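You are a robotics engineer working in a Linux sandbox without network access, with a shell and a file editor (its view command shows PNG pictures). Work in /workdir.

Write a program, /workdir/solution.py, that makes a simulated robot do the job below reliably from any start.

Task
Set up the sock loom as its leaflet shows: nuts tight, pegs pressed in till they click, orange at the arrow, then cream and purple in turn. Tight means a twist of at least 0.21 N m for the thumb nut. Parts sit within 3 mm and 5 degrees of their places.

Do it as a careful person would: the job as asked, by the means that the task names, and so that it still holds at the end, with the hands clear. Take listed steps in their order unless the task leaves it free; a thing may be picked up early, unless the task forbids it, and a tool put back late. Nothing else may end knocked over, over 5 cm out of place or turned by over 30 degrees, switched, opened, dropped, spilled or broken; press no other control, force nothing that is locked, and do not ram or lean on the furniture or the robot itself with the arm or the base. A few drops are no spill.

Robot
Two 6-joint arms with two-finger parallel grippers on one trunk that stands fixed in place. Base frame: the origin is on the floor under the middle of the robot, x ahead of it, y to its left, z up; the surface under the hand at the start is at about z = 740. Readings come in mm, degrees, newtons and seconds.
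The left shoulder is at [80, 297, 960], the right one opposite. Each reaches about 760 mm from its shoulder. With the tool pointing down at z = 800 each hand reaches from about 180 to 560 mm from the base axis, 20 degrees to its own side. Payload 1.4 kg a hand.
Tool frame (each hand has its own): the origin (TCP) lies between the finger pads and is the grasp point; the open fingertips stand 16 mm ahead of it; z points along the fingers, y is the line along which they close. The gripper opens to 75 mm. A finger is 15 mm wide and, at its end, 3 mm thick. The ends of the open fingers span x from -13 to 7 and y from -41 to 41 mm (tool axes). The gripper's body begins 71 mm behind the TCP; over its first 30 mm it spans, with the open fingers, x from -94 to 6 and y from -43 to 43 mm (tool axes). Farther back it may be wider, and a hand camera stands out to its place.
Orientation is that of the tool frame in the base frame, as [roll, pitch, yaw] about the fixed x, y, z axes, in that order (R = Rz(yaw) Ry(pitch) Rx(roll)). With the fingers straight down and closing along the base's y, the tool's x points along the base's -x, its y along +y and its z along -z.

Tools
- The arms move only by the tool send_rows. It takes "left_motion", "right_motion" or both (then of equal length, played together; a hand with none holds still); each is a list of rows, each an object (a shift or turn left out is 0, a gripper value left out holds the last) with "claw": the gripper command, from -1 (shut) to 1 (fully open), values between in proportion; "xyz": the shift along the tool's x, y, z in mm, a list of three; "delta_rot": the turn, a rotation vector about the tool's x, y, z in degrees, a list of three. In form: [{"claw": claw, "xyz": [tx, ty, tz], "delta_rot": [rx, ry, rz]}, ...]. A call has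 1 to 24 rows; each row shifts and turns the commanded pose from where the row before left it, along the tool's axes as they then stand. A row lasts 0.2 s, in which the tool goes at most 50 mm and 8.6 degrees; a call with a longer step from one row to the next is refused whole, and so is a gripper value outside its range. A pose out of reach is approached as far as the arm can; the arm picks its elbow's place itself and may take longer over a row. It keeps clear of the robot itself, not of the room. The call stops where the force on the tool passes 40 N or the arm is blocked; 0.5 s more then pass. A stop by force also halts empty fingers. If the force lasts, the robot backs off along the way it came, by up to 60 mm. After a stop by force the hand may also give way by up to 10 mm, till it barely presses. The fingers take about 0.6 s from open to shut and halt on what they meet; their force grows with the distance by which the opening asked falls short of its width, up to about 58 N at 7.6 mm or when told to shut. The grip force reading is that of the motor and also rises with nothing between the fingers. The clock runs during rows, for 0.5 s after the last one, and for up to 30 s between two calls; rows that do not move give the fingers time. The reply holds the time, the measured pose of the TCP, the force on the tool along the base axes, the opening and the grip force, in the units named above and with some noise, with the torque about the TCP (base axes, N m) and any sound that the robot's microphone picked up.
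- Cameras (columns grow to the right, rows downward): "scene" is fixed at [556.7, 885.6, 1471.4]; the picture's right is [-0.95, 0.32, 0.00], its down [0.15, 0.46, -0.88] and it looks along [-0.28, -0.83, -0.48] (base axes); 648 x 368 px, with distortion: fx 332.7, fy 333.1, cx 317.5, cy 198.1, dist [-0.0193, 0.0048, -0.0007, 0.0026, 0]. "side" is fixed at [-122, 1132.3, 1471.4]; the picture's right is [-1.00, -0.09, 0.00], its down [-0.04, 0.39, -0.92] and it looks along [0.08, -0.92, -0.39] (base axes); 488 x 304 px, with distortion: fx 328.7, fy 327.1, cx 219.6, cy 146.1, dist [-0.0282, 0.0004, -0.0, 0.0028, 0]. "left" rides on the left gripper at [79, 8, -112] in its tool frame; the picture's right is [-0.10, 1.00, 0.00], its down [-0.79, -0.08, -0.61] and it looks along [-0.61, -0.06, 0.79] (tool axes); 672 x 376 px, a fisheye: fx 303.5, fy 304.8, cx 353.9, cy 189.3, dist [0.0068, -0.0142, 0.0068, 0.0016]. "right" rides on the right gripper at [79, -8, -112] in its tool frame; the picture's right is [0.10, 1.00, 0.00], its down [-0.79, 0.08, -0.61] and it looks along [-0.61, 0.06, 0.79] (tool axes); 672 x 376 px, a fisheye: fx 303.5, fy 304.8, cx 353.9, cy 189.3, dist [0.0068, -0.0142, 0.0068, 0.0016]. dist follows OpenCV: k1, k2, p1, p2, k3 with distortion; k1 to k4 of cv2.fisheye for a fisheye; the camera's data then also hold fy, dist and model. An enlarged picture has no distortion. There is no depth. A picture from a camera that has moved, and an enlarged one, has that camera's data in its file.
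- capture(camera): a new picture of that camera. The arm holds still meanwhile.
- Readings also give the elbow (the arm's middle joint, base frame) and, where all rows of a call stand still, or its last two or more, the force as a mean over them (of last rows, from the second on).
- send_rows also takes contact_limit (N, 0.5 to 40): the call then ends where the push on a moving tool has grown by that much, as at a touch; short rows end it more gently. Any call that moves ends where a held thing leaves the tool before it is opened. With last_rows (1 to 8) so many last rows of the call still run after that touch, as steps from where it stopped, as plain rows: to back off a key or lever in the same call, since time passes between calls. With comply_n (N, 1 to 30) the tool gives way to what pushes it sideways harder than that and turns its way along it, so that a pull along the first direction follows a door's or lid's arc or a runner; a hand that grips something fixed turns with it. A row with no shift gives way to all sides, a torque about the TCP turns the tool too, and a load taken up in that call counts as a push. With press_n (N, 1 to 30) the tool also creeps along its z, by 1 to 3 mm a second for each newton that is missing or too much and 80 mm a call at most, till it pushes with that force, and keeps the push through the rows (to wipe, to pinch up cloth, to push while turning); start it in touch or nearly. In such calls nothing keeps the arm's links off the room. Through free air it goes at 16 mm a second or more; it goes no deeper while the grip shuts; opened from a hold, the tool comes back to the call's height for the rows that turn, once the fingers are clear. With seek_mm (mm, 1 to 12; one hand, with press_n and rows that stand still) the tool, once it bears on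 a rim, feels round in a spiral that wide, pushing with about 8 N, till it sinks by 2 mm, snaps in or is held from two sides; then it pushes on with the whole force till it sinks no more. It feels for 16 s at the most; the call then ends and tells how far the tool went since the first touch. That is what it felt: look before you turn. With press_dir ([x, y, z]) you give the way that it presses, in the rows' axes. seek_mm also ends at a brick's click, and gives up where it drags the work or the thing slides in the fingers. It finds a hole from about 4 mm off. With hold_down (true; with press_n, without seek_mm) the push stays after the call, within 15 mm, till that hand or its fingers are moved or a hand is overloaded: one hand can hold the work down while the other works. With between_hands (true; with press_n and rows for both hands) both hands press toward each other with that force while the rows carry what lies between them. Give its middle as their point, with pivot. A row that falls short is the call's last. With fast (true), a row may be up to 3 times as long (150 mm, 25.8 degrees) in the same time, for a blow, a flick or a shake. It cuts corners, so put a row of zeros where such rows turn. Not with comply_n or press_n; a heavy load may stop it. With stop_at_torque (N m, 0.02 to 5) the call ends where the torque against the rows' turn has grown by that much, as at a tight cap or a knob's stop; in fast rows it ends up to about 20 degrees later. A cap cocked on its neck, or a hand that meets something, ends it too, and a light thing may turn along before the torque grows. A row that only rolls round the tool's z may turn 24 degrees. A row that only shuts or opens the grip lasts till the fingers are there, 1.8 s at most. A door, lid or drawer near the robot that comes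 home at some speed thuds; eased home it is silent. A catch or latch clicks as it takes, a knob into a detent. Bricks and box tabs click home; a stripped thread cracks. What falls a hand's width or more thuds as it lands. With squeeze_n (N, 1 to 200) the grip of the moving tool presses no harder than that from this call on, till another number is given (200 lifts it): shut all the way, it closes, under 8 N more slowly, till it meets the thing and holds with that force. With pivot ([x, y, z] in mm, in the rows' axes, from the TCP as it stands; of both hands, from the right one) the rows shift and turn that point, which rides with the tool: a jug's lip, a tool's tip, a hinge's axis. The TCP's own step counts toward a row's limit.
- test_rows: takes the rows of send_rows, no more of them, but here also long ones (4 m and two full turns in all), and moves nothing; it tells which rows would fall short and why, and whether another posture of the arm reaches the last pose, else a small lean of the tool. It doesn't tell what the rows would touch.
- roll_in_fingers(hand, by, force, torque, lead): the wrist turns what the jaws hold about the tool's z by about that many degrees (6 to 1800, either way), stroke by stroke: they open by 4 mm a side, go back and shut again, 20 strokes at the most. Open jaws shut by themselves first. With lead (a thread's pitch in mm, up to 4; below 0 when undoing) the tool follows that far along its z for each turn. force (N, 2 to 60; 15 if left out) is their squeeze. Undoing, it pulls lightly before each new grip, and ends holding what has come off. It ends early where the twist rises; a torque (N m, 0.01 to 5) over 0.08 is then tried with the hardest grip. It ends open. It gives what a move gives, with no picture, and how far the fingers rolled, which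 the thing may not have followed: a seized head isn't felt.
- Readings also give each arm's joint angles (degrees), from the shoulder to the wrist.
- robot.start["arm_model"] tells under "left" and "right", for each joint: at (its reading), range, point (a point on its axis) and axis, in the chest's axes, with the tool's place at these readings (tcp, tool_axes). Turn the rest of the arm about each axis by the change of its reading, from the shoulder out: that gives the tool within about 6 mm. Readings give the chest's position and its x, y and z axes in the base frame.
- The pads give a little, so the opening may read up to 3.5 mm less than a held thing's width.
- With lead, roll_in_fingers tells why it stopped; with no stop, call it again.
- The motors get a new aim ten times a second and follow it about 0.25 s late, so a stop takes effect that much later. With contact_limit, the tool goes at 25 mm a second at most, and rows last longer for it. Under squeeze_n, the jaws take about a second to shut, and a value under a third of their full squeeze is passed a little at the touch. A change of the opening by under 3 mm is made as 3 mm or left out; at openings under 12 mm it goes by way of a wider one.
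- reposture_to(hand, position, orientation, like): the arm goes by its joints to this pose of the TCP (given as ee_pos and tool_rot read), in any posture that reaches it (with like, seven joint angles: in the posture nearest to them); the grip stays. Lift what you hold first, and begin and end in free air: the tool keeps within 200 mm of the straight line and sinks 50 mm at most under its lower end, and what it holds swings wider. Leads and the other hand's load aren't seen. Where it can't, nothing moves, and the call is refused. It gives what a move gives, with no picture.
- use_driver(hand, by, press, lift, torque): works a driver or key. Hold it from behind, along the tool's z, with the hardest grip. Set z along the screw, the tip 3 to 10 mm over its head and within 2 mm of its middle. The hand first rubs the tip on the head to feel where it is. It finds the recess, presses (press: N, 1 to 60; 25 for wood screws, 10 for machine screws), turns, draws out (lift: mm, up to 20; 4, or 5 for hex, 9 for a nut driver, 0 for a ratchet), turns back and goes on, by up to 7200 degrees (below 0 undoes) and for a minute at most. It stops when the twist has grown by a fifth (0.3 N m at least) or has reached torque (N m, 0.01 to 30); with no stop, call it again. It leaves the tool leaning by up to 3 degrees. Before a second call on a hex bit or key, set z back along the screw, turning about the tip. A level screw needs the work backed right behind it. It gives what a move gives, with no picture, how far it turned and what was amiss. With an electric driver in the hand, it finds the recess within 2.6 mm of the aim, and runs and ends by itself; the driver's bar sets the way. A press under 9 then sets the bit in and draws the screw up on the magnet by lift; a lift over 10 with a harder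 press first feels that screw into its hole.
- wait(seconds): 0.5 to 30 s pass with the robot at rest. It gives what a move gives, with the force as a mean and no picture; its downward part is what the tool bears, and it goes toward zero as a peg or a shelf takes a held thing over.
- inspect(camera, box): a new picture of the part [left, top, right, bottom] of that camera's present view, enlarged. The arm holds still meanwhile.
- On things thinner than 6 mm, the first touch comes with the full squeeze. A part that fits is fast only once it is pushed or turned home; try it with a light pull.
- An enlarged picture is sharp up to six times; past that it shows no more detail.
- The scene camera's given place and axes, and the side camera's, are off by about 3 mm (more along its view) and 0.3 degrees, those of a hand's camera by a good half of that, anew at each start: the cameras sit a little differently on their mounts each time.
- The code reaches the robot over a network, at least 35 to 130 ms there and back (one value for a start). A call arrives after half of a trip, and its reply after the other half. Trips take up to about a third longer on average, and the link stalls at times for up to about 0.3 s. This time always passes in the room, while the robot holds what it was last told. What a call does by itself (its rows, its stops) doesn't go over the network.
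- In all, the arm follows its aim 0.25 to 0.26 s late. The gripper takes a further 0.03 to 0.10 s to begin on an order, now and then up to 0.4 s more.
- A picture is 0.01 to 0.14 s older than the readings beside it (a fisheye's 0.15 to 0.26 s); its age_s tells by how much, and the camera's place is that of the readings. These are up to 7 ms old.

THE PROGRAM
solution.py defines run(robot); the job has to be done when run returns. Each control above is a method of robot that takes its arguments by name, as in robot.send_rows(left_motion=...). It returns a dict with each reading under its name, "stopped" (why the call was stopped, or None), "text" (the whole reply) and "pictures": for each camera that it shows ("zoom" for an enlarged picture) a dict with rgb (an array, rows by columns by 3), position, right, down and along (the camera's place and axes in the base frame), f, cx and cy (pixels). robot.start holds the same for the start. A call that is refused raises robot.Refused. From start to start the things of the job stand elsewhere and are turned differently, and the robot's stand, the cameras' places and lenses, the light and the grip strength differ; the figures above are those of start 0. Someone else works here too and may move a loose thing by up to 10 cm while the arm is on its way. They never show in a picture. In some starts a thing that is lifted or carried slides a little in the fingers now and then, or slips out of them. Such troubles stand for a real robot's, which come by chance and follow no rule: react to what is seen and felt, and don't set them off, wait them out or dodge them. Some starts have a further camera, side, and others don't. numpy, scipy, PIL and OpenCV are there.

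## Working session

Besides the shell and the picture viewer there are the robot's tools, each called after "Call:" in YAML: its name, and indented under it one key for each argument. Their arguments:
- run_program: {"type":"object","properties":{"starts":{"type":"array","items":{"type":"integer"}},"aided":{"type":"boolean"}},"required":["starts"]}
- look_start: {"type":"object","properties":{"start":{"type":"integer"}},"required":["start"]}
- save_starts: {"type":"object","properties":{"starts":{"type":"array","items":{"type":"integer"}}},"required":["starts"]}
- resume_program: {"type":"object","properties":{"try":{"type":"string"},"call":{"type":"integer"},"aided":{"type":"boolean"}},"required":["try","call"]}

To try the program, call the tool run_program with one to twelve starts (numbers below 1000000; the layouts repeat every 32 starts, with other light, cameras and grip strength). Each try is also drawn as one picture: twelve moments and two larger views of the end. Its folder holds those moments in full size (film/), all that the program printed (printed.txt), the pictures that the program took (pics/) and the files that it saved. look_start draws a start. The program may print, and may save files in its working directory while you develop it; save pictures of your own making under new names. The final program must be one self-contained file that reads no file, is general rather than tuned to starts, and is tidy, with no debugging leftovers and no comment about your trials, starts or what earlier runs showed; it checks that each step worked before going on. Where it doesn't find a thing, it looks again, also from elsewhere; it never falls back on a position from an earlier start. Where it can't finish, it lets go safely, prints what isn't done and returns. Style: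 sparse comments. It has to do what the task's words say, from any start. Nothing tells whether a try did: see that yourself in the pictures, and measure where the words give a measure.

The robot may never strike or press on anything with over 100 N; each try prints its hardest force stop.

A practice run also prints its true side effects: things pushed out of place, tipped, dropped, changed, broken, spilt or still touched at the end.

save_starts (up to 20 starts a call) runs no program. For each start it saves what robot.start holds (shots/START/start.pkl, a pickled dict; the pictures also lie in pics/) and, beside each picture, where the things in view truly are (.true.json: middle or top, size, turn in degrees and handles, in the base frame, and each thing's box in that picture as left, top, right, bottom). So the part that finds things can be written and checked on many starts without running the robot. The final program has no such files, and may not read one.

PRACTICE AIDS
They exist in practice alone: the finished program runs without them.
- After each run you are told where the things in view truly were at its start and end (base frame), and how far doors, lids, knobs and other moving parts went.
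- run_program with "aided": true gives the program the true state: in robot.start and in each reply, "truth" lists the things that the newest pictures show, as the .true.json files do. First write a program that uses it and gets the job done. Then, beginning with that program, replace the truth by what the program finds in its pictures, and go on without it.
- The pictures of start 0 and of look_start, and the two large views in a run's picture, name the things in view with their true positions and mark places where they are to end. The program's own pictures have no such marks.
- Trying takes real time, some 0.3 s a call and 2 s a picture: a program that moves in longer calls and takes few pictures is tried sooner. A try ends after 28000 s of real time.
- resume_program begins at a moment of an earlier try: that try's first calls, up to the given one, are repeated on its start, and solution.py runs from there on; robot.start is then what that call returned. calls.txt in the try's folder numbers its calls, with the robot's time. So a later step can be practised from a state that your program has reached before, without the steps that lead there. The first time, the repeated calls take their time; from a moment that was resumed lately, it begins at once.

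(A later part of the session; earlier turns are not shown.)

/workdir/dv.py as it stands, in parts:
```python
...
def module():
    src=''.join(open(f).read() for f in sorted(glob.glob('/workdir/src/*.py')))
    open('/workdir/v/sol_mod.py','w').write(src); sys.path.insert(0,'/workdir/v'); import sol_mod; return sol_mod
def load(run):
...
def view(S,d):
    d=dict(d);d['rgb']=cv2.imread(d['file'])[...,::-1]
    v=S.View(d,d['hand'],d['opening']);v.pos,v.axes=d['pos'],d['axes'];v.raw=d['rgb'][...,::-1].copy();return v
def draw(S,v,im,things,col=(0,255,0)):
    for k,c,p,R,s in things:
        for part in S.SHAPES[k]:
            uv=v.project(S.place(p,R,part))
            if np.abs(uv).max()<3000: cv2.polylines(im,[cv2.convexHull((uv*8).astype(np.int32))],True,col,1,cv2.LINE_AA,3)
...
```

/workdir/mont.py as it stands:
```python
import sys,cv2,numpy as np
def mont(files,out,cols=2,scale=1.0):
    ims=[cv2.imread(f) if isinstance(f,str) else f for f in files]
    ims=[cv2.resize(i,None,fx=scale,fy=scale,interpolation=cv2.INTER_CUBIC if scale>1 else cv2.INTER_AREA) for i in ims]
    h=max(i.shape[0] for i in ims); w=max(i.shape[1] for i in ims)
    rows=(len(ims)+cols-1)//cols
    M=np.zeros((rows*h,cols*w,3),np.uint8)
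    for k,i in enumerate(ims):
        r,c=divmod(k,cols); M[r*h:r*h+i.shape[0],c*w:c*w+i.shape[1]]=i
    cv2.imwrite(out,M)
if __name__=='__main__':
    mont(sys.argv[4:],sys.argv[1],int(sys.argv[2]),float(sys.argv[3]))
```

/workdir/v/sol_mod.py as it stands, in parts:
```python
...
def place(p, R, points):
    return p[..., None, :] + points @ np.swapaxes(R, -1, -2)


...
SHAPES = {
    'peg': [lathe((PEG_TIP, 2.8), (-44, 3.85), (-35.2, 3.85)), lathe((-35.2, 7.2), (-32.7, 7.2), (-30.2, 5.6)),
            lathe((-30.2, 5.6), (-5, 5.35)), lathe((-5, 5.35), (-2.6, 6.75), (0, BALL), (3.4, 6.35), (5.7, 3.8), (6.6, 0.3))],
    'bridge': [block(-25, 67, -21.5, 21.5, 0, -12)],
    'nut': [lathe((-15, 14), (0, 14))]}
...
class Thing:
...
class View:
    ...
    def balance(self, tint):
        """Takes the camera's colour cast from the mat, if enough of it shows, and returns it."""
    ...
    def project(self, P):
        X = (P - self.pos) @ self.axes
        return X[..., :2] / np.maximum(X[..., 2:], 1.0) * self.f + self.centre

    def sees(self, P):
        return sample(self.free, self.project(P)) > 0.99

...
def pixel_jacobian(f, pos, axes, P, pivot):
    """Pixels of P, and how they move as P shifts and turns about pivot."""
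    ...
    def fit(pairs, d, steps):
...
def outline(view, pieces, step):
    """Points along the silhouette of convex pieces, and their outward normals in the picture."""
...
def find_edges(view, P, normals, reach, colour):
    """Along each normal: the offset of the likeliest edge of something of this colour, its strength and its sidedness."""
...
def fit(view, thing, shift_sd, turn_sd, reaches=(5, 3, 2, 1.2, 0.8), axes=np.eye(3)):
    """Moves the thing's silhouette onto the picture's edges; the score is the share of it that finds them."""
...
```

Call:
run_program:
  starts: [0,8]
  aided: true

```text
start 0: the program ran to its end; ended at 391 s after 293 calls; force stops 0; side effects: sl peg10 is still touched; picture: runs/015_start0/film.png
truly, at the start (base frame, mm): loom bridge middle [257.0, 87.0, 757.0], turned 77.0 degrees; loom bridge middle [305.0, -237.0, 757.0], turned -90.0 degrees; thumb nut middle [315.0, -50.0, 758.0], turned -90.0 degrees; thumb nut middle [299.0, -102.0, 758.0], turned 110.0 degrees; loom peg middle [375.0, 328.0, 754.0], turned 88.0 degrees; loom peg middle [421.0, -482.0, 758.0], turned 11.0 degrees; loom peg middle [309.0, 139.0, 758.0], turned -177.0 degrees; loom peg middle [290.0, -312.0, 758.0], turned 176.0 degrees; loom peg middle [340.0, 268.0, 758.0], turned 76.0 degrees; loom peg middle [310.0, -447.0, 758.0], turned -99.0 degrees; loom peg middle [352.0, 151.0, 758.0], turned 109.0 degrees; loom peg middle [338.0, -336.0, 758.0], turned -95.0 degrees; loom peg middle [431.0, 185.0, 779.0], turned -90.0 degrees; loom peg middle [431.0, -365.0, 779.0], turned -90.0 degrees; loom peg middle [459.0, 291.0, 758.0], turned 96.0 degrees; loom peg middle [460.0, -458.0, 758.0], turned 142.0 degrees
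truly, at the end (base frame, mm): loom bridge middle [257.0, 87.0, 757.0], turned 77.0 degrees; loom bridge middle [305.0, -237.0, 757.0], turned -90.0 degrees; thumb nut middle [315.0, -50.0, 758.0], turned -90.0 degrees; thumb nut middle [299.0, -102.0, 758.0], turned 110.0 degrees; loom peg middle [375.0, 328.0, 753.0], turned 93.0 degrees; loom peg middle [421.0, -482.0, 758.0], turned 11.0 degrees; loom peg middle [309.0, 139.0, 758.0], turned -177.0 degrees; loom peg middle [290.0, -312.0, 758.0], turned 176.0 degrees; loom peg middle [341.0, 268.0, 758.0], turned 76.0 degrees; loom peg middle [310.0, -447.0, 758.0], turned -99.0 degrees; loom peg middle [352.0, 151.0, 758.0], turned 109.0 degrees; loom peg middle [338.0, -336.0, 758.0], turned -95.0 degrees; loom peg middle [431.0, 185.0, 779.0], turned -90.0 degrees; loom peg middle [408.0, -122.0, 804.0], turned -70.0 degrees; loom peg middle [459.0, 291.0, 758.0], turned 96.0 degrees; loom peg middle [460.0, -458.0, 758.0], turned 142.0 degrees
2  3.3] landed [-0.6 -0.4 -5.3] F [1.3 1.2 2.4]
   F 4 [-1.1 -0.3 -7.5] [ 0.1  2.4 -3.5] read [2.6 1.3 4.9] 
   F 8 [-2.  -0.4 -8.9] [-0.   2.5 -3.5] read [ 2.   0.9 11.9] 
   F 12 [ -3.3   0.3 -10.2] [-0.2  2.7 -3.2] read [ 2.5  1.6 15.7] 
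   F 16 [ -5.7  -2.  -11.8] [-0.9  3.  -3.2] read [ 3.   0.3 18.9] 
   F 20 [ -8.   -3.1 -14.5] [-1.4  3.3 -3. ] read [ 1.1  0.4 24. ] 
   F 24 [ -8.4  -3.4 -16. ] [-1.7  3.3 -2.6] read [ 2.7  2.8 26.6] 
   F 28 [-10.9  -4.  -20.6] [-2.   3.9 -2.6] read [ 3.6  2.2 29.6] 
   relaxed [-4.1 -2.  -8.2] [-1.4  2.2 -2.7]
   held ball [-0.6  1.   2.4] b 7.7 side 1.0 tip [ 5.5  1.8 47.2] score 0.80 seen 0.62 view 18
   seen tip [-0.1  0.2 -7.6]
   out at F 8 [19.6  8.7 11.6]  12.9
   held ball [0.  1.  1.6] b 13.5 side 0.4 tip [10.6  1.3 45.5] score 0.93 seen 0.64 view 20
hole 1 holes 12 seen at [ 0.2 30.3  0. ]
  peck 0 hover miss [ 0.7  1.  -0.5  1.9 -1.2  1.2] landed [-1.1 -0.6  1.6] F [0.5 0.6 8.7]
  peck 1 hover miss [ 1.1  1.1  0.1  2.7 -2.1  0.6] landed [-1.3 -1.5  1.8] F [-5.  -2.1  4.7]
  peck 2 hover miss [ 0.5  0.8 -0.1  3.  -2.1  6.2] landed [-0.2  0.2  2. ] F [0.5 1.3 7.8]
  peck 3 hover miss [ 0.8  0.4 -0.3  2.8 -1.9  5.4] landed [-0.9  0.3  0.8] F [-0.7 -0.1  4.8]
  peck 4 hover miss [ 0.2  0.5 -0.2  3.  -2.4  4.3] landed [-0.2  0.4 -0.1] F [0.7 1.1 7.4]
   held ball [0.5 0.9 0.8] b 14.6 side 0.5 tip [11.9  1.3 44.5] score 0.96 seen 0.65 view 22
hole 8 holes 9 seen at [  0.1 -29.9   0. ]
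  peck 0 hover miss [-0.3 -0.2 -0.6  0.  -1.8  0.7] landed [1.1 0.9 2.9] F [ 4.2  3.5 10.6]
  peck 1 hover miss [-1.1 -1.2 -1.6 -0.7 -1.  -0.6] landed [1.4 1.4 2.7] F [4.  3.2 9. ]
  peck 2 hover miss [-0.8 -0.7 -1.5 -1.7  0.1 -0.8] landed [0.6 1.1 2.9] F [3.9 2.5 9. ]
  peck 3 hover miss [-0.6 -0.7 -0.4 -2.2  1.  -2.1] landed [1.2 1.  2.9] F [4.  2.5 9.5]
  peck 4 hover miss [-0.8 -0.9 -1.2 -2.8  1.7 -1. ] landed [1.3 1.4 2.9] F [3.4 2.9 9.3]
   held ball [0.9 0.9 0.2] b 15.3 side 0.5 tip [12.9  1.2 43.8] score 0.98 seen 0.65 view 24
hole 4 holes 10 seen at [  0. -30.   0.]
  peck 0 hover miss [-0.9 -0.4  0.1  0.1 -0.7 -2.4] landed [1.2 0.5 2.2] F [-1.4  0.5 10.3]
  peck 1 hover miss [ 0.1 -0.5 -1.1 -0.3 -0.5 -2.4] landed [-0.   0.3  2.2] F [ 0.1 -0.2 10.9]
  peck 2 hover miss [-0.3 -0.3  0.3 -0.2 -0.5 -2.6] landed [0.6 0.3 2.2] F [ 0.3  1.  10.9]
  peck 3 hover miss [-0.4 -0.1 -0.8 -0.5 -0.  -2.9] landed [0.4 0.8 2.2] F [ 0.2  1.4 11.1]
  peck 4 hover miss [-0.9 -0.7 -0.  -0.7  0.5 -4.7] landed [1.4 0.7 2.2] F [ 1.8  2.2 12.2]

start 8: the program ran to its end; ended at 385 s after 270 calls; force stops 0; side effects: sl peg10 is still touched; picture: runs/015_start8/film.png
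truly, at the start (base frame, mm): loom bridge middle [367.0, 70.0, 757.0], turned 166.0 degrees; loom bridge middle [382.0, -234.0, 757.0], turned 37.0 degrees; thumb nut middle [398.0, -24.0, 758.0], turned 42.0 degrees; thumb nut middle [406.0, -109.0, 758.0], turned -60.0 degrees; loom peg middle [523.0, 337.0, 747.0], turned 80.0 degrees; loom peg middle [472.0, -454.0, 758.0], turned -139.0 degrees; loom peg middle [445.0, 150.0, 758.0], turned -84.0 degrees; loom peg middle [430.0, -325.0, 758.0], turned 128.0 degrees; loom peg middle [353.0, 242.0, 758.0], turned 152.0 degrees; loom peg middle [376.0, -490.0, 758.0], turned 110.0 degrees; loom peg middle [463.0, 185.0, 779.0], turned -90.0 degrees; loom peg middle [463.0, -365.0, 779.0], turned -90.0 degrees; loom peg middle [543.0, 154.0, 758.0], turned -94.0 degrees; loom peg middle [531.0, -365.0, 779.0], turned -90.0 degrees; loom peg middle [547.0, 288.0, 758.0], turned 167.0 degrees; loom peg middle [616.0, -452.0, 758.0], turned -132.0 degrees
truly, at the end (base frame, mm): loom bridge middle [367.0, 70.0, 757.0], turned 166.0 degrees; loom bridge middle [383.0, -234.0, 757.0], turned 37.0 degrees; thumb nut middle [398.0, -24.0, 758.0], turned 42.0 degrees; thumb nut middle [406.0, -109.0, 758.0], turned -60.0 degrees; loom peg middle [523.0, 337.0, 747.0], turned 80.0 degrees; loom peg middle [472.0, -454.0, 758.0], turned -139.0 degrees; loom peg middle [445.0, 150.0, 758.0], turned -84.0 degrees; loom peg middle [430.0, -325.0, 758.0], turned 128.0 degrees; loom peg middle [354.0, 242.0, 758.0], turned 152.0 degrees; loom peg middle [377.0, -490.0, 758.0], turned 110.0 degrees; loom peg middle [463.0, 185.0, 779.0], turned -90.0 degrees; loom peg middle [463.0, -365.0, 779.0], turned -90.0 degrees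; loom peg middle [543.0, 154.0, 758.0], turned -94.0 degrees; loom peg middle [523.0, -112.0, 835.0], turned -82.0 degrees; loom peg middle [547.0, 288.0, 758.0], turned 167.0 degrees; loom peg middle [616.0, -451.0, 758.0], turned -132.0 degrees
ked; the commanded pose is now the measured one
   relaxed [-1.3  0.4 -7.4] [ 1.2 -1.4 -0.5]
   held ball [-0.3  1.3  1.1] b 50.6 side -3.8 tip [34.6 -1.7 29.7] score 0.71 seen 0.71 view 22
   seen tip [-3.2 -0.8 -6.9]
   out at F 12 [20.1  5.2 18.1]  12.9
   held ball [-1.2  1.2  0.3] b 49.9 side -5.0 tip [33.3 -2.7 29.3] score 0.05 seen 0.67 view 24
hole 8 holes 0 seen at [85.4  4.1  0. ]
  peck 0 hover miss [-23.5  -7.7 -22.2  -2.4   5.4   0.2] landed [29.7  9.3 28.9] F [4.9 2.1 1.9]
  peck 1 hover miss [-20.7  -5.9 -21.6  -2.2   5.9   4. ] landed [39.1  9.  24.8] F [ 3.  -1.4  8.5]
  peck 2 hover miss [-18.8  -3.9 -21.7  -1.6   6.6   8.3] landed [35.4  7.1 24.9] F [ 4.2 -0.8  6.6]
  peck 3 hover miss [-17.3  -4.1 -20.7  -0.7   6.6  11.1] landed [32.   6.4 24.1] F [ 2.8 -0.2  7.3]
  peck 4 hover miss [-10.5  -9.6 -19.1  -3.4   6.7  -1.9] landed [-13.9   0.3 -28.2] F [-0.2  0.8  2. ]
   F 4 [-16.5  -0.3 -31.8] [ 2.3 -3.5  4. ] read [-2.4 -0.2 10.3] 
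   F 8 [-18.1  -1.2 -34.6] [ 2.1 -3.3  4. ] read [-2.3 -1.4 14.5] 
   F 12 [-19.4  -2.9 -37.4] [ 1.4 -3.4  4.7] read [-2.4 -0.8 18.6] 
   F 16 [-22.1  -3.7 -40.5] [ 0.6 -3.5  5.5] read [-1.7 -1.  21.6] 
stopped stopped in row 3 (right hand): the arm was blocked (hand on something outside); the commanded pose is now the measured one
   relaxed [-14.7  -1.4 -30.5] [ 1.  -6.4  6. ]
   held ball [-2.2  0.8 -0.4] b 49.6 side -4.6 tip [32.1 -2.9 28.8] score 0.02 seen 0.62 view 26
   seen tip [-14.4  -1.5 -29.3]
   out at F 8 [42.2 27.6 46.5]  13.3
   held ball [-2.7  0.9 -0.7] b 49.6 side -3.4 tip [31.7 -1.7 28.5] score 0.04 seen 0.67 view 28
hole 4 holes 0 seen at [585.  424.7   0. ]
  peck 0 hover miss [ 5.7  2.4  1.8 -0.  -2.1  0.1] landed [ -1.4  -0.8 -14.8] F [-5.5 -2.2  1.8]
   F 4 [ -9.5  -4.3 -25. ] [-1.2  5.4 -0.3] read [0.5 0.4 5.6] 
   F 8 [-11.3  -5.  -27.6] [-1.5  5.8 -0.4] read [-1.7 -0.8 12.9] 
   F 12 [-11.8  -6.  -29.3] [-1.6  6.  -0.5] read [-1.3 -0.3 16.9] 
   F 16 [-14.   -7.  -33.3] [-2.   6.4 -0.5] read [-0.6 -0.6 19.8] 
   F 20 [-16.5  -9.1 -38.4] [-2.3  7.1 -0.6] read [ 1.6  1.4 21.5] 
   F 24 [-17.7  -8.8 -40.2] [-2.4  7.3 -0.5] read [-0.7 -0.9 28.6] 
stopped stopped in row 3 (right hand): the arm was blocked (hand on something outside); the commanded pose is now the measured one
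   relaxed [ -6.1  -6.2 -27.3] [-1.3  4.6 -0.9]
   held ball [-2.5  0.4 -0.6] b 50.2 side -0.5 tip [32.2  0.1 28.4] score 0.19 seen 0.72 view 30
   seen tip [ -7.   -4.6 -27.5]
   out at F 8 [40.3 16.3 14.6]  13.3
```

```bash
cd /workdir && head -60 runs/015_start0/printed.txt | cut -c1-170; echo ======; head -62 runs/015_start8/printed.txt | cut -c1-170
```

```text
origin [440. -90.   0.]
standing [1.2 0.4 2.1] 0.6415470035369344 view 6
miss [-0.9  0.2 -0.7  0.6  0.5 -0.4]
grip t36.5 [ -10.6 -275.1  807.6] F [ 5.4 -1.3 -0.3] e [ 0.2 -1.7  0.8 -0.5  0.6 -0.7] w 12.9 57.9 []
expected ball [0.5 0.2 9.5]
   held ball [-2.   0.8  6.6] b 13.6 side 0.9 tip [ 8.6  1.5 50.6] score 0.72 seen 0.65 view 8
   held ball [-1.6  1.   5.7] b 13.6 side 0.1 tip [ 9.   1.  49.6] score 0.80 seen 0.65 view 10
hole 3 holes 12 seen at [-0.  0.  0.]
  peck 0 hover miss [ 1.5  1.4 -0.7  2.5  0.4  3.2] landed [-0.8 -0.7 -1.1] F [-5.8 -3.4  1.8]
  peck 1 hover miss [ 0.2 -0.1 -0.8  2.5  0.2  4.6] landed [ 0.5  1.1 -0.4] F [-0.2  0.4  5. ]
  peck 2 hover miss [-0.9 -0.8  0.5  2.3  0.5 -2.3] landed [0.9 0.6 0.1] F [-0.4  1.1  8.4]
  peck 3 hover miss [ 1.5  0.1 -0.   1.9  0.7 -3.3] landed [ 0.8  0.7 -0.5] F [-0.4  0.   6.6]
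  peck 4 hover miss [ 0.   0.1  1.2  1.9  0.8 -3.3] landed [-0.3  0.6 -1.7] F [-0.6  0.4  5.5]
   held ball [-1.   1.   4.8] b 13.0 side -0.0 tip [ 9.2  1.  48.8] score 0.85 seen 0.65 view 12
hole 10 holes 11 seen at [  0.  -29.9   0. ]
  peck 0 hover miss [ 0.1  0.2 -1.1 -0.1 -0.7  3.9] landed [1.  0.6 0.7] F [1.9 1.8 8.3]
  peck 1 hover miss [-0.3  0.1  0.6 -0.6 -0.4  3.8] landed [-0.4  0.7 -1.3] F [1.  0.7 5.8]
  peck 2 hover miss [ 0.6  0.2 -0.  -0.8 -0.5  3.5] landed [3.9 2.5 0.9] F [2.2 1.2 7.4]
  peck 3 hover miss [-0.7 -0.   0.1 -1.4  0.7  3.6] landed [1.8 2.  0.8] F [3.1 1.6 9.6]
  peck 4 hover miss [-0.3 -0.2  0.3 -1.9  1.2 -1.1] landed [-0.6  1.2 -0.4] F [ 0.2 -0.6  4.9]
   held ball [-0.5  1.1  3.9] b 13.0 side -0.3 tip [ 9.6  0.8 48. ] score 0.86 seen 0.65 view 14
hole 6 holes 9 seen at [ 0.2 30.1  0. ]
  peck 0 hover miss [-0.3  0.2  0.1 -0.1  0.4  0.7] landed [ 0.2 -0.1  0.8] F [-0.1  0.7  8. ]
  peck 1 hover miss [ 0.1 -0.   1.  -0.3  0.1  1.8] landed [0.1 0.5 0.9] F [-1.4  0.7  8.1]
  peck 2 hover miss [-0.5 -0.1  0.3 -0.6  0.6  2. ] landed [0.7 0.5 1. ] F [0.5 2.  8.8]
  peck 3 hover miss [-0.6  0.  -0.4 -0.8  1.   1.8] landed [1.9 0.4 0.8] F [-0.4  1.2  9. ]
  peck 4 hover miss [ 0.1  0.3  0.  -0.9  1.2  2.1] landed [-1.  -0.  -0.3] F [ 0.2 -0.7  6. ]
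   held ball [0.2 1.  3.1] b 12.4 side -0.5 tip [ 9.8  0.5 47.3] score 0.92 seen 0.65 view 16
hole 13 holes 9 seen at [ 0.1 30.1  0. ]
  peck 0 hover miss [ 1.2  0.2  0.5 -0.1 -1.   2.2] landed [-1.2 -0.3  1.4] F [-6.4 -1.1  3.8]
  peck 1 hover miss [ 1.   0.3 -0.7 -0.1 -1.6  2.9] landed [-0.5  0.4  1.1] F [0.3 0.2 7.9]
  peck 2 hover miss [ 0.6  0.1 -0.5 -0.1 -1.8  3. ] landed [-0.2 -0.1  1.1] F [-1.   0.   6.9]
  peck 3 hover miss [ 0.5  0.2 -0.7 -0.1 -2.2  3.3] landed [-0.6 -0.4 -5.3] F [1.3 1.2 2.4]
   F 4 [-1.1 -0.3 -7.5] [ 0.1  2.4 -3.5] read [2.6 1.3 4.9] 
   F 8 [-2.  -0.4 -8.9] [-0.   2.5 -3.5] read [ 2.   0.9 11.9] 
   F 12 [ -3.3   0.3 -10.2] [-0.2  2.7 -3.2] read [ 2.5  1.6 15.7] 
   F 16 [ -5.7  -2.  -11.8] [-0.9  3.  -3.2] read [ 3.   0.3 18.9] 
   F 20 [ -8.   -3.1 -14.5] [-1.4  3.3 -3. ] read [ 1.1  0.4 24. ] 
   F 24 [ -8.4  -3.4 -16. ] [-1.7  3.3 -2.6] read [ 2.7  2.8 26.6] 
   F 28 [-10.9  -4.  -20.6] [-2.   3.9 -2.6] read [ 3.6  2.2 29.6] 
   relaxed [-4.1 -2.  -8.2] [-1.4  2.2 -2.7]
   held ball [-0.6  1.   2.4] b 7.7 side 1.0 tip [ 5.5  1.8 47.2] score 0.80 seen 0.62 view 18
   seen tip [-0.1  0.2 -7.6]
   out at F 8 [19.6  8.7 11.6]  12.9
   held ball [0.  1.  1.6] b 13.5 side 0.4 tip [10.6  1.3 45.5] score 0.93 seen 0.64 view 20
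hole 1 holes 12 seen at [ 0.2 30.3  0. ]
  peck 0 hover miss [ 0.7  1.  -0.5  1.9 -1.2  1.2] landed [-1.1 -0.6  1.6] F [0.5 0.6 8.7]
  peck 1 hover miss [ 1.1  1.1  0.1  2.7 -2.1  0.6] landed [-1.3 -1.5  1.8] F [-5.  -2.1  4.7]
  peck 2 hover miss [ 0.5  0.8 -0.1  3.  -2.1  6.2] landed [-0.2  0.2  2. ] F [0.5 1.3 7.8]
  peck 3 hover miss [ 0.8  0.4 -0.3  2.8 -1.9  5.4] landed [-0.9  0.3  0.8] F [-0.7 -0.1  4.8]
  peck 4 hover miss [ 0.2  0.5 -0.2  3.  -2.4  4.3] landed [-0.2  0.4 -0.1] F [0.7 1.1 7.4]
   held ball [0.5 0.9 0.8] b 14.6 side 0.5 tip [11.9  1.3 44.5] score 0.96 seen 0.65 view 22
hole 8 holes 9 seen at [  0.1 -29.9   0. ]
  peck 0 hover miss [-0.3 -0.2 -0.6  0.  -1.8  0.7] landed [1.1 0.9 2.9] F [ 4.2  3.5 10.6]
  peck 1 hover miss [-1.1 -1.2 -1.6 -0.7 -1.  -0.6] landed [1.4 1.4 2.7] F [4.  3.2 9. ]
  peck 2 hover miss [-0.8 -0.7 -1.5 -1.7  0.1 -0.8] landed [0.6 1.1 2.9] F [3.9 2.5 9. ]
  peck 3 hover miss [-0.6 -0.7 -0.4 -2.2  1.  -2.1] landed [1.2 1.  2.9] F [4.  2.5 9.5]
  peck 4 hover miss [-0.8 -0.9 -1.2 -2.8  1.7 -1. ] landed [1.3 1.4 2.9] F [3.4 2.9 9.3]
   held ball [0.9 0.9 0.2] b 15.3 side 0.5 tip [12.9  1.2 43.8] score 0.98 seen 0.65 view 24
hole 4 holes 10 seen at [  0. -30.   0.]
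======
origin [540. -90.   0.]
standing [0.2 0.1 2.6] 0.19607999138007023 view 6
miss [-1.2  0.3  1.  -0.3  0.3  0.9]
grip t29.6 [ -14.  -275.3  803.9] F [-0.9  0.2  4. ] e [-0.3  1.   0.5 -0.6  0.6  0.5] w 12.9 54.1 []
expected ball [-0.8  0.4  7.5]
   held ball [-2.6  1.4  5.5] b 35.2 side -1.3 tip [23.4  0.3 42.4] score 0.60 seen 0.72 view 8
   held ball [-2.   1.4  4.5] b 35.8 side -1.7 tip [24.5  0.1 41.1] score 0.84 seen 0.71 view 10
hole 3 holes 13 seen at [ -0.  -29.8   0. ]
  peck 0 hover miss [ 0.2 -0.7  0.2  1.2 -0.4  3. ] landed [1.6 1.5 0.9] F [-1.6 -1.5  6. ]
  peck 1 hover miss [1.4 1.2 0.2 1.2 0.2 2.7] landed [ 1.2 -0.7  0.6] F [-3.3 -1.   5.1]
  peck 2 hover miss [-0.6 -0.8 -2.2  1.   0.8  2.4] landed [-0.6  0.7 -0.1] F [-1.4 -2.1  5. ]
  peck 3 hover miss [ 0.7  0.1 -0.9  1.4  0.8  1.9] landed [-0.1 -0.  -0.1] F [-1.  -1.   5.4]
  peck 4 hover miss [0.6 0.3 0.6 1.7 0.6 1.6] landed [3.5 2.3 0.8] F [-0.5 -0.3  4.9]
   held ball [-1.4  1.4  3.4] b 36.2 side -2.2 tip [25.2 -0.3 39.9] score 0.90 seen 0.71 view 12
hole 10 holes 10 seen at [  0.4 -29.8   0. ]
  peck 0 hover miss [-0.8 -0.4  0.9  0.1 -0.3  0.8] landed [3.5 1.6 1.1] F [-0.4  0.5  5. ]
  peck 1 hover miss [ 0.9  0.5  1.  -0.7  0.2  1.3] landed [-0.6  0.2 -0.7] F [-3.1 -1.2  4. ]
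  peck 2 hover miss [ 0.2  0.2 -1.5 -0.8  0.2  1.6] landed [ 0.1  0.3 -1.1] F [-2.2 -0.2  5. ]
  peck 3 hover miss [ 1.3  0.6  1.7 -0.7 -0.6  1.7] landed [ 0.6  0.2 -0. ] F [-5.8 -1.9  3.3]
  peck 4 hover miss [-2.2  0.8 -1.3  0.7  0.3 -2.6] landed [ 0.5  1.5 -0.3] F [-0.4 -1.6  6.3]
   held ball [-0.9  1.4  2.6] b 37.9 side -2.8 tip [26.8 -0.8 38.2] score 0.92 seen 0.73 view 14
hole 6 holes 10 seen at [-0.2  0.   0. ]
  peck 0 hover miss [ 1.8  0.4 -0.4 -0.9  1.2  0.7] landed [-2.   0.4 -7.6] F [-0.6 -0.2  2.5]
   F 4 [-2.6 -0.6 -9.8] [ 0.7 -0.6 -0.6] read [-0.2  0.3  6. ] 
   F 8 [ -3.4  -1.2 -11.2] [ 0.6 -0.4 -0.6] read [-0.3  0.5 11.2] 
   F 12 [ -5.7  -1.2 -12.9] [ 0.5 -0.  -0.5] read [-1.8 -1.1 17.2] 
   F 16 [ -9.4  -2.4 -15.9] [ 0.3  0.5 -0.5] read [-1.7 -0.3 20.6] 
   F 20 [-11.4  -2.1 -18.6] [ 0.1  0.9 -0.3] read [ 0.9  0.1 22.8] 
   F 24 [-13.2  -2.1 -21.9] [-0.   1.4 -0.3] read [ 1.7  0.6 27. ] 
   F 28 [-13.8  -3.7 -23.2] [-0.1  1.5 -0.3] read [ 0.6  1.1 29.8] 
   relaxed [-2.4  0.6 -9.2] [ 0.7 -1.  -0.4]
   held ball [-0.7  1.4  2. ] b 37.2 side -2.9 tip [26.6 -0.9 37.9] score 0.76 seen 0.73 view 16
   seen tip [-1.9 -0.7 -8.5]
   out at F 8 [45.8 13.8 43.9]  13.3
   held ball [-0.3  1.1  1.6] b 43.3 side -3.5 tip [30.6 -1.7 34.4] score 0.88 seen 0.70 view 18
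hole 13 holes 7 seen at [ 0.3 30.2  0. ]
  peck 0 hover miss [ 0.3  0.1  0.4  1.5 -5.3 -0.7] landed [3.8 0.8 1.2] F [-0.2  0.4  4.3]
  peck 1 hover miss [-0.2  0.1  0.6  0.2 -1.9 -0.2] landed [ 0.  -0.3 -0. ] F [-2.4  0.8  4.6]
  peck 2 hover miss [ 0.3 -0.1  0.7 -0.2 -2.   0.3] landed [1.6 0.6 0.8] F [-1.9  0.9  5.4]
  peck 3 hover miss [ 0.5  0.4 -0.2 -0.7 -1.6  0.7] landed [ 3.2  0.5 -0.3] F [-1.5  0.   4.9]
  peck 4 hover miss [-0.1  0.4 -1.1 -1.2 -0.7  1.3] landed [ 2.4  0.2 -1. ] F [-1.5 -0.2  5.3]
   held ball [-0.2  1.3  1.2] b 47.5 side -3.1 tip [33.  -1.2 31.7] score 0.83 seen 0.70 view 20
hole 1 holes 6 seen at [  0.  -29.8   0. ]
  peck 0 hover miss [ 0.2  0.1 -0.5  0.2 -0.1  0.4] landed [ 1.6 -0.3 -1.2] F [-3.4 -1.8  6.3]
  peck 1 hover miss [ 0.6 -0.1 -0.5 -0.5  0.1  1. ] landed [ 1.6  1.1 -2.4] F [-1.3  0.3  4.7]
   F 4 [ 1.2  0.1 -4.2] [ 0.9 -0.6 -1.1] read [1.  0.7 5.1] 
   F 8 [-0.4 -0.4 -6.5] [ 0.8 -0.5 -1. ] read [ 0.7  1.9 10.1] 
   F 12 [ -3.2  -1.3 -10.1] [ 0.6 -0.1 -0.9] read [ 1.2  0.9 13.5] 
   F 16 [ -6.3  -2.8 -14.3] [ 0.2  0.3 -0.7] read [-1.2 -0.3 17.9] 
   F 20 [ -7.7  -3.5 -17.2] [ 0.1  0.5 -0.6] read [ 0.3  1.3 21.9] 
stopped stopped in row 3 (right hand): the arm was blocked; the commanded pose is now the measured one
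   relaxed [-1.3  0.4 -7.4] [ 1.2 -1.4 -0.5]
   held ball [-0.3  1.3  1.1] b 50.6 side -3.8 tip [34.6 -1.7 29.7] score 0.71 seen 0.71 view 22
   seen tip [-3.2 -0.8 -6.9]
   out at F 12 [20.1  5.2 18.1]  12.9
   held ball [-1.2  1.2  0.3] b 49.9 side -5.0 tip [33.3 -2.7 29.3] score 0.05 seen 0.67 view 24
hole 8 holes 0 seen at [85.4  4.1  0. ]
  peck 0 hover miss [-23.5  -7.7 -22.2  -2.4   5.4   0.2] landed [29.7  9.3 28.9] F [4.9 2.1 1.9]
  peck 1 hover miss [-20.7  -5.9 -21.6  -2.2   5.9   4. ] landed [39.1  9.  24.8] F [ 3.  -1.4  8.5]
  peck 2 hover miss [-18.8  -3.9 -21.7  -1.6   6.6   8.3] landed [35.4  7.1 24.9] F [ 4.2 -0.8  6.6]
  peck 3 hover miss [-17.3  -4.1 -20.7  -0.7   6.6  11.1] landed [32.   6.4 24.1] F [ 2.8 -0.2  7.3]
  peck 4 hover miss [-10.5  -9.6 -19.1  -3.4   6.7  -1.9] landed [-13.9   0.3 -28.2] F [-0.2  0.8  2. ]
```

```bash
cd /workdir && python3 dv.py 015_start0 3 0.75 6e 8e 10e 12e 18e 20e
```

```text
(no output)
```

View /workdir/v/a.png

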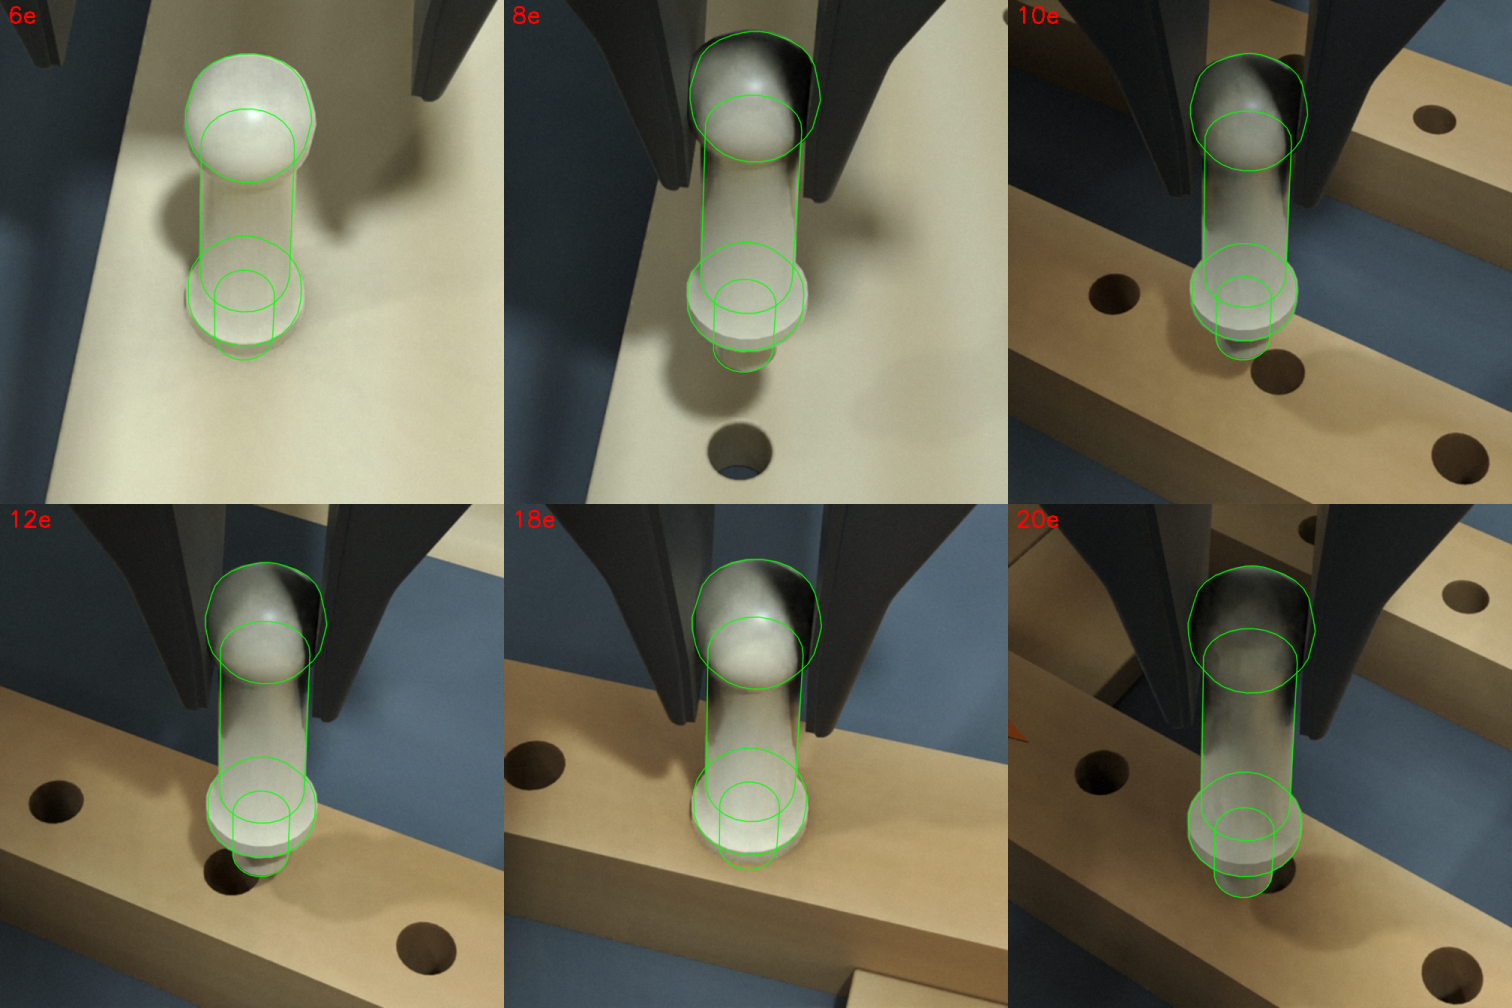

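```bash
cd /workdir && grep -c . runs/015_start0/calls.txt; grep -i -n 'heard\|snap\|click' runs/015_start*/calls.txt | head; sed -n 20,23p runs/015_start0/calls.txt | cut -c1-300; python3 -c "
import json,glob
for f in glob.glob('shots/0/pics/*scene*.true.json'):
    T=json.load(open(f))['things']
    for t in T[:6:2]+T[-1:]: print(t)
"; python3 - <<'E'
from dv import *
S=module();V=load('015_start8');ims=[]
for i in (14,20):
    v=view(S,V[i]);im=cv2.resize(v.raw,None,fx=1.5,fy=1.5,interpolation=cv2.INTER_CUBIC);ims.append(im[::-1,::-1]);print(v.raw.shape,v.f)
mont(ims,'v/a.png',2,1)
E
```

```text
293
20 25.2 s send_rows
21 26.4 s send_rows
22 27.9 s send_rows
23 29.2 s send_rows
{'name': 'loom bridge', 'centre': [257.0, 87.0, 757.0], 'size': [92.0, 43.0, 12.0], 'yaw': 77.0, 'tilt': 0, 'foot_top_z': [751.0, 763.0], 'box': [317, 255, 333, 276]}
{'name': 'thumb nut', 'centre': [315.0, -50.0, 758.0], 'size': [28.0, 28.0, 15.0], 'yaw': -90.0, 'tilt': 0, 'foot_top_z': [751.0, 766.0], 'box': [292, 240, 300, 247]}
{'name': 'loom peg', 'centre': [375.0, 328.0, 754.0], 'size': [15.0, 15.0, 52.0], 'yaw': 88.0, 'tilt': 109, 'foot_top_z': [736.0, 771.0], 'box': [305, 326, 323, 341]}
{'name': 'loom peg', 'centre': [460.0, -458.0, 758.0], 'size': [15.0, 15.0, 52.0], 'yaw': 142.0, 'tilt': 90, 'foot_top_z': [749.0, 767.0]}
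(672, 672, 3) 1159.7
(672, 672, 3) 1114.2
```

View /workdir/v/a.png

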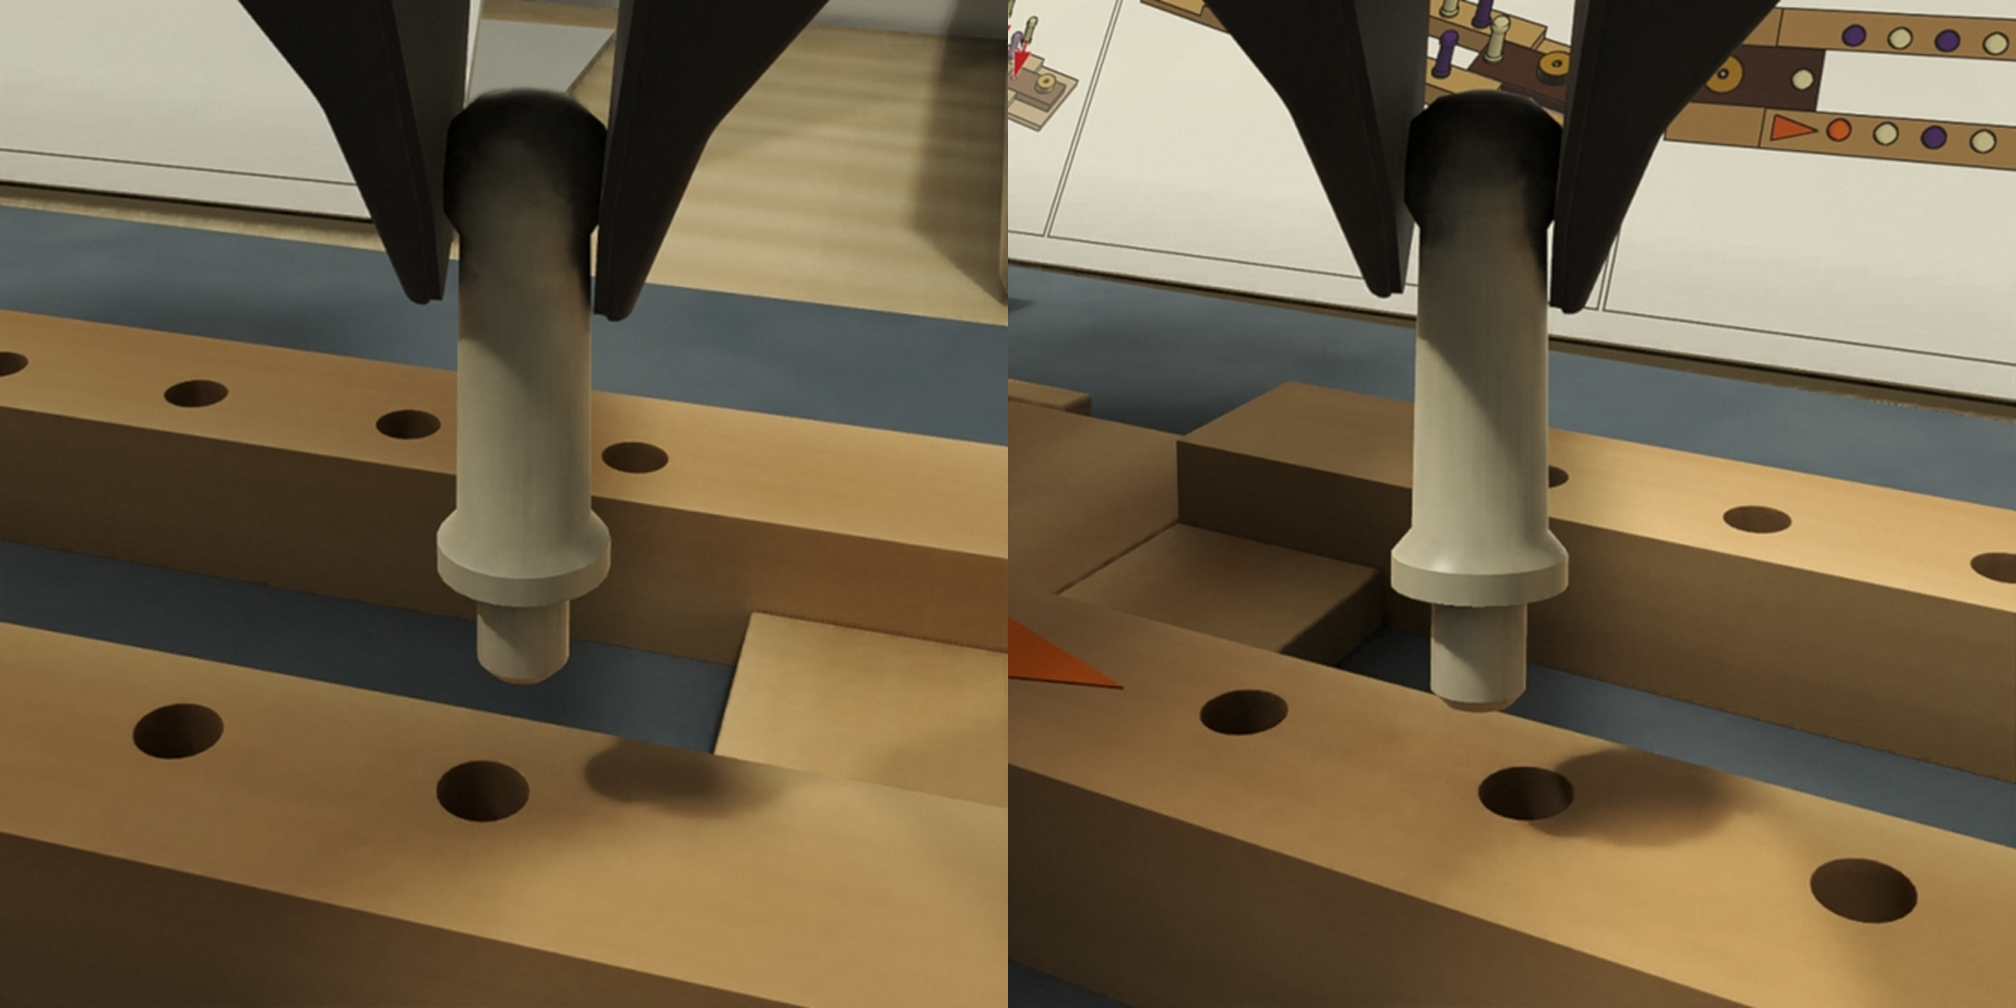

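```bash
cd /workdir && cat > f1.py <<'E'
from dv import *
np.set_printoptions(precision=2,suppress=True,linewidth=190)
S=module()
def lathe(*profile):
    t=np.radians(np.arange(0,360,7.5))
    return np.vstack([np.c_[r*np.cos(t),r*np.sin(t),np.full(len(t),z)] for z,r in profile])
names='rs ch ls tc cone rb0 rb1 h0 h1 h2 rh h3 r3'.split()
x0=np.array([4,1,12,2.5,2.5,5.8,5.6,40,43,49,7,51,4.5])
def shapes(x):
    rs,ch,ls,tc,cone,rb0,rb1,h0,h1,h2,rh,h3,r3=x;o=-46
    return [lathe((o,rs-ch),(o+ch,rs),(o+ls,rs)),lathe((o+ls,7.5),(o+ls+tc,7.5),(o+ls+tc+cone,rb0)),lathe((o+ls+tc+cone,rb0),(o+h0,rb1)),lathe((o+h0,rb1),(o+h1,rh),(o+h2,rh),(o+h3,r3),(o+52,0.3))]
D=[]
for run,idx in (('015_start8',(8,10,12,14,18,20)),('015_start0',(8,10,12,14,16,20,22))):
    V=load(run)
    for i in idx:
        d=V[i];v=view(S,d);v.balance(d['tint']);k,c,p,R,s=d['extra'][0]
        D.append([v,S.Thing(k,c,p+(p-v.pos)*0.03,R),d,run,i])
x=x0.copy()
for it in range(14):
    S.SHAPES['peg']=shapes(x);A=[];B=[]
    for e in D:
        v=e[0];t=e[1]=S.fit(v,e[1],(3,3,3),(5,5,5),(1.5,1,.6) if it<3 else (.5,.4))
        pcs=shapes(x);P,n=S.outline(v,[S.place(t.p,t.R,s) for s in pcs],3);ok=v.sees(P);P,n=P[ok],n[ok]
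        off,st,_=S.find_edges(v,P,n,8 if it<6 else 4,'cream')
        L=(P-t.p)@t.R;allp=np.vstack(pcs)
        # sensitivities through the two nearest vertices
        Jx=[];dist=np.linalg.norm(L[:,None]-allp,axis=2)
        rr=np.hypot(allp[:,0],allp[:,1])[::48];zz=allp[::48,2];r=np.hypot(L[:,0],L[:,1]);z=L[:,2]
        a=np.c_[rr,zz][:-1];b=np.c_[rr,zz][1:];u=np.clip(((np.c_[r,z][:,None]-a)*(b-a)).sum(2)/np.maximum(((b-a)**2).sum(1),1e-9),0,1)
        dd=np.linalg.norm(np.c_[r,z][:,None]-a-u[...,None]*(b-a),axis=2);k=dd.argmin(1);u=u[np.arange(len(k)),k]
        for j in range(len(x)):
            y=x.copy();y[j]+=.01;q=np.vstack(shapes(y));dr=(np.hypot(q[:,0],q[:,1])[::48]-rr)*100;dz=(q[::48,2]-zz)*100
            mr=dr[k]*(1-u)+dr[k+1]*u;mz=dz[k]*(1-u)+dz[k+1]*u
            dL=np.c_[L[:,:2]/np.maximum(r,1e-6)[:,None]*mr[:,None],mz]
            Jx.append(((v.project(P+0.01*dL@t.R.T)-v.project(P))*n).sum(1)*100)
        Jx=np.array(Jx).T;Jp=np.einsum('ij,ijk->ik',n,S.pixel_jacobian(v.f,v.pos,v.axes,P,t.p)[1])
        w=np.sqrt(st/(1+(off/(3 if it<6 else 1.2))**2))[:,None];Jp=Jp*w
        Pm=np.eye(len(P))-Jp@np.linalg.pinv(Jp,1e-6);A.append(Pm@(Jx*w));B.append(Pm@(off*w[:,0]))
    A=np.vstack(A);B=np.concatenate(B);x=x+np.linalg.solve(A.T@A+20*np.eye(len(x)),A.T@B)
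print(dict(zip(names,x.round(2))),B.std())
ims=[]
for v,t,d,run,i in D:
    p,R=d['tool'];h=R.T@(t.p-p);a=-R.T@t.R[:,2];print(run,i,h,'b %.1f'%np.degrees(np.arctan2(a[0],a[2])),'tip',h+46*a,'%.2f'%t.score)
    if (run[-1],i) in (('8',20),('8',10),('0',12)):
        im=cv2.resize(v.raw,None,fx=1.5,fy=1.5,interpolation=cv2.INTER_CUBIC);v.f*=1.5;v.centre=v.centre*1.5+.25;im=(255*(im/255.)**.6).astype(np.uint8)
        draw(S,v,im,[(t.kind,t.colour,t.p,t.R,1)]);ims.append(im[::-1,::-1][30:800,300:720])
mont(ims,'v/a.png',3,1.2)
E
python3 f1.py
```

```text
{'rs': np.float64(4.07), 'ch': np.float64(0.48), 'ls': np.float64(11.88), 'tc': np.float64(-0.06), 'cone': np.float64(2.02), 'rb0': np.float64(5.87), 'rb1': np.float64(5.51), 'h0': np.float64(39.0), 'h1': np.float64(41.13), 'h2': np.float64(48.69), 'rh': np.float64(6.49), 'h3': np.float64(50.74), 'r3': np.float64(4.18)} 0.3956227574176994
015_start8 8 [-3.43  1.76  5.17] b 34.5 tip [22.61  0.15 43.06] 0.69
015_start8 10 [-3.42  1.76  5.14] b 34.6 tip [22.66  0.14 42.99] 0.94
015_start8 12 [-3.56  1.75  4.97] b 36.0 tip [23.44 -0.12 42.16] 0.93
015_start8 14 [-3.59  1.74  4.97] b 38.7 tip [25.12 -0.73 40.83] 0.93
015_start8 18 [-4.02  1.5   5.26] b 45.9 tip [28.96 -1.52 37.19] 0.90
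015_start8 20 [-4.13  1.79  5.06] b 52.9 tip [32.47 -1.35 32.76] 0.90
015_start0 8 [-1.94  1.21  5.46] b 12.2 tip [ 7.76  1.17 50.43] 0.93
015_start0 10 [-1.67  1.22  5.01] b 12.1 tip [ 7.98  1.08 49.99] 0.93
015_start0 12 [-1.63  1.24  4.84] b 12.0 tip [ 7.91  1.01 49.84] 0.96
015_start0 14 [-1.54  1.24  4.62] b 12.2 tip [ 8.16  0.87 49.59] 0.93
015_start0 16 [-1.74  1.29  4.84] b 12.2 tip [ 8.01  0.64 49.79] 0.96
015_start0 20 [-2.14  1.22  3.56] b 13.6 tip [ 8.67  1.5  48.28] 0.94
015_start0 22 [-2.19  1.24  3.4 ] b 15.1 tip [ 9.78  1.54 47.81] 0.94
```

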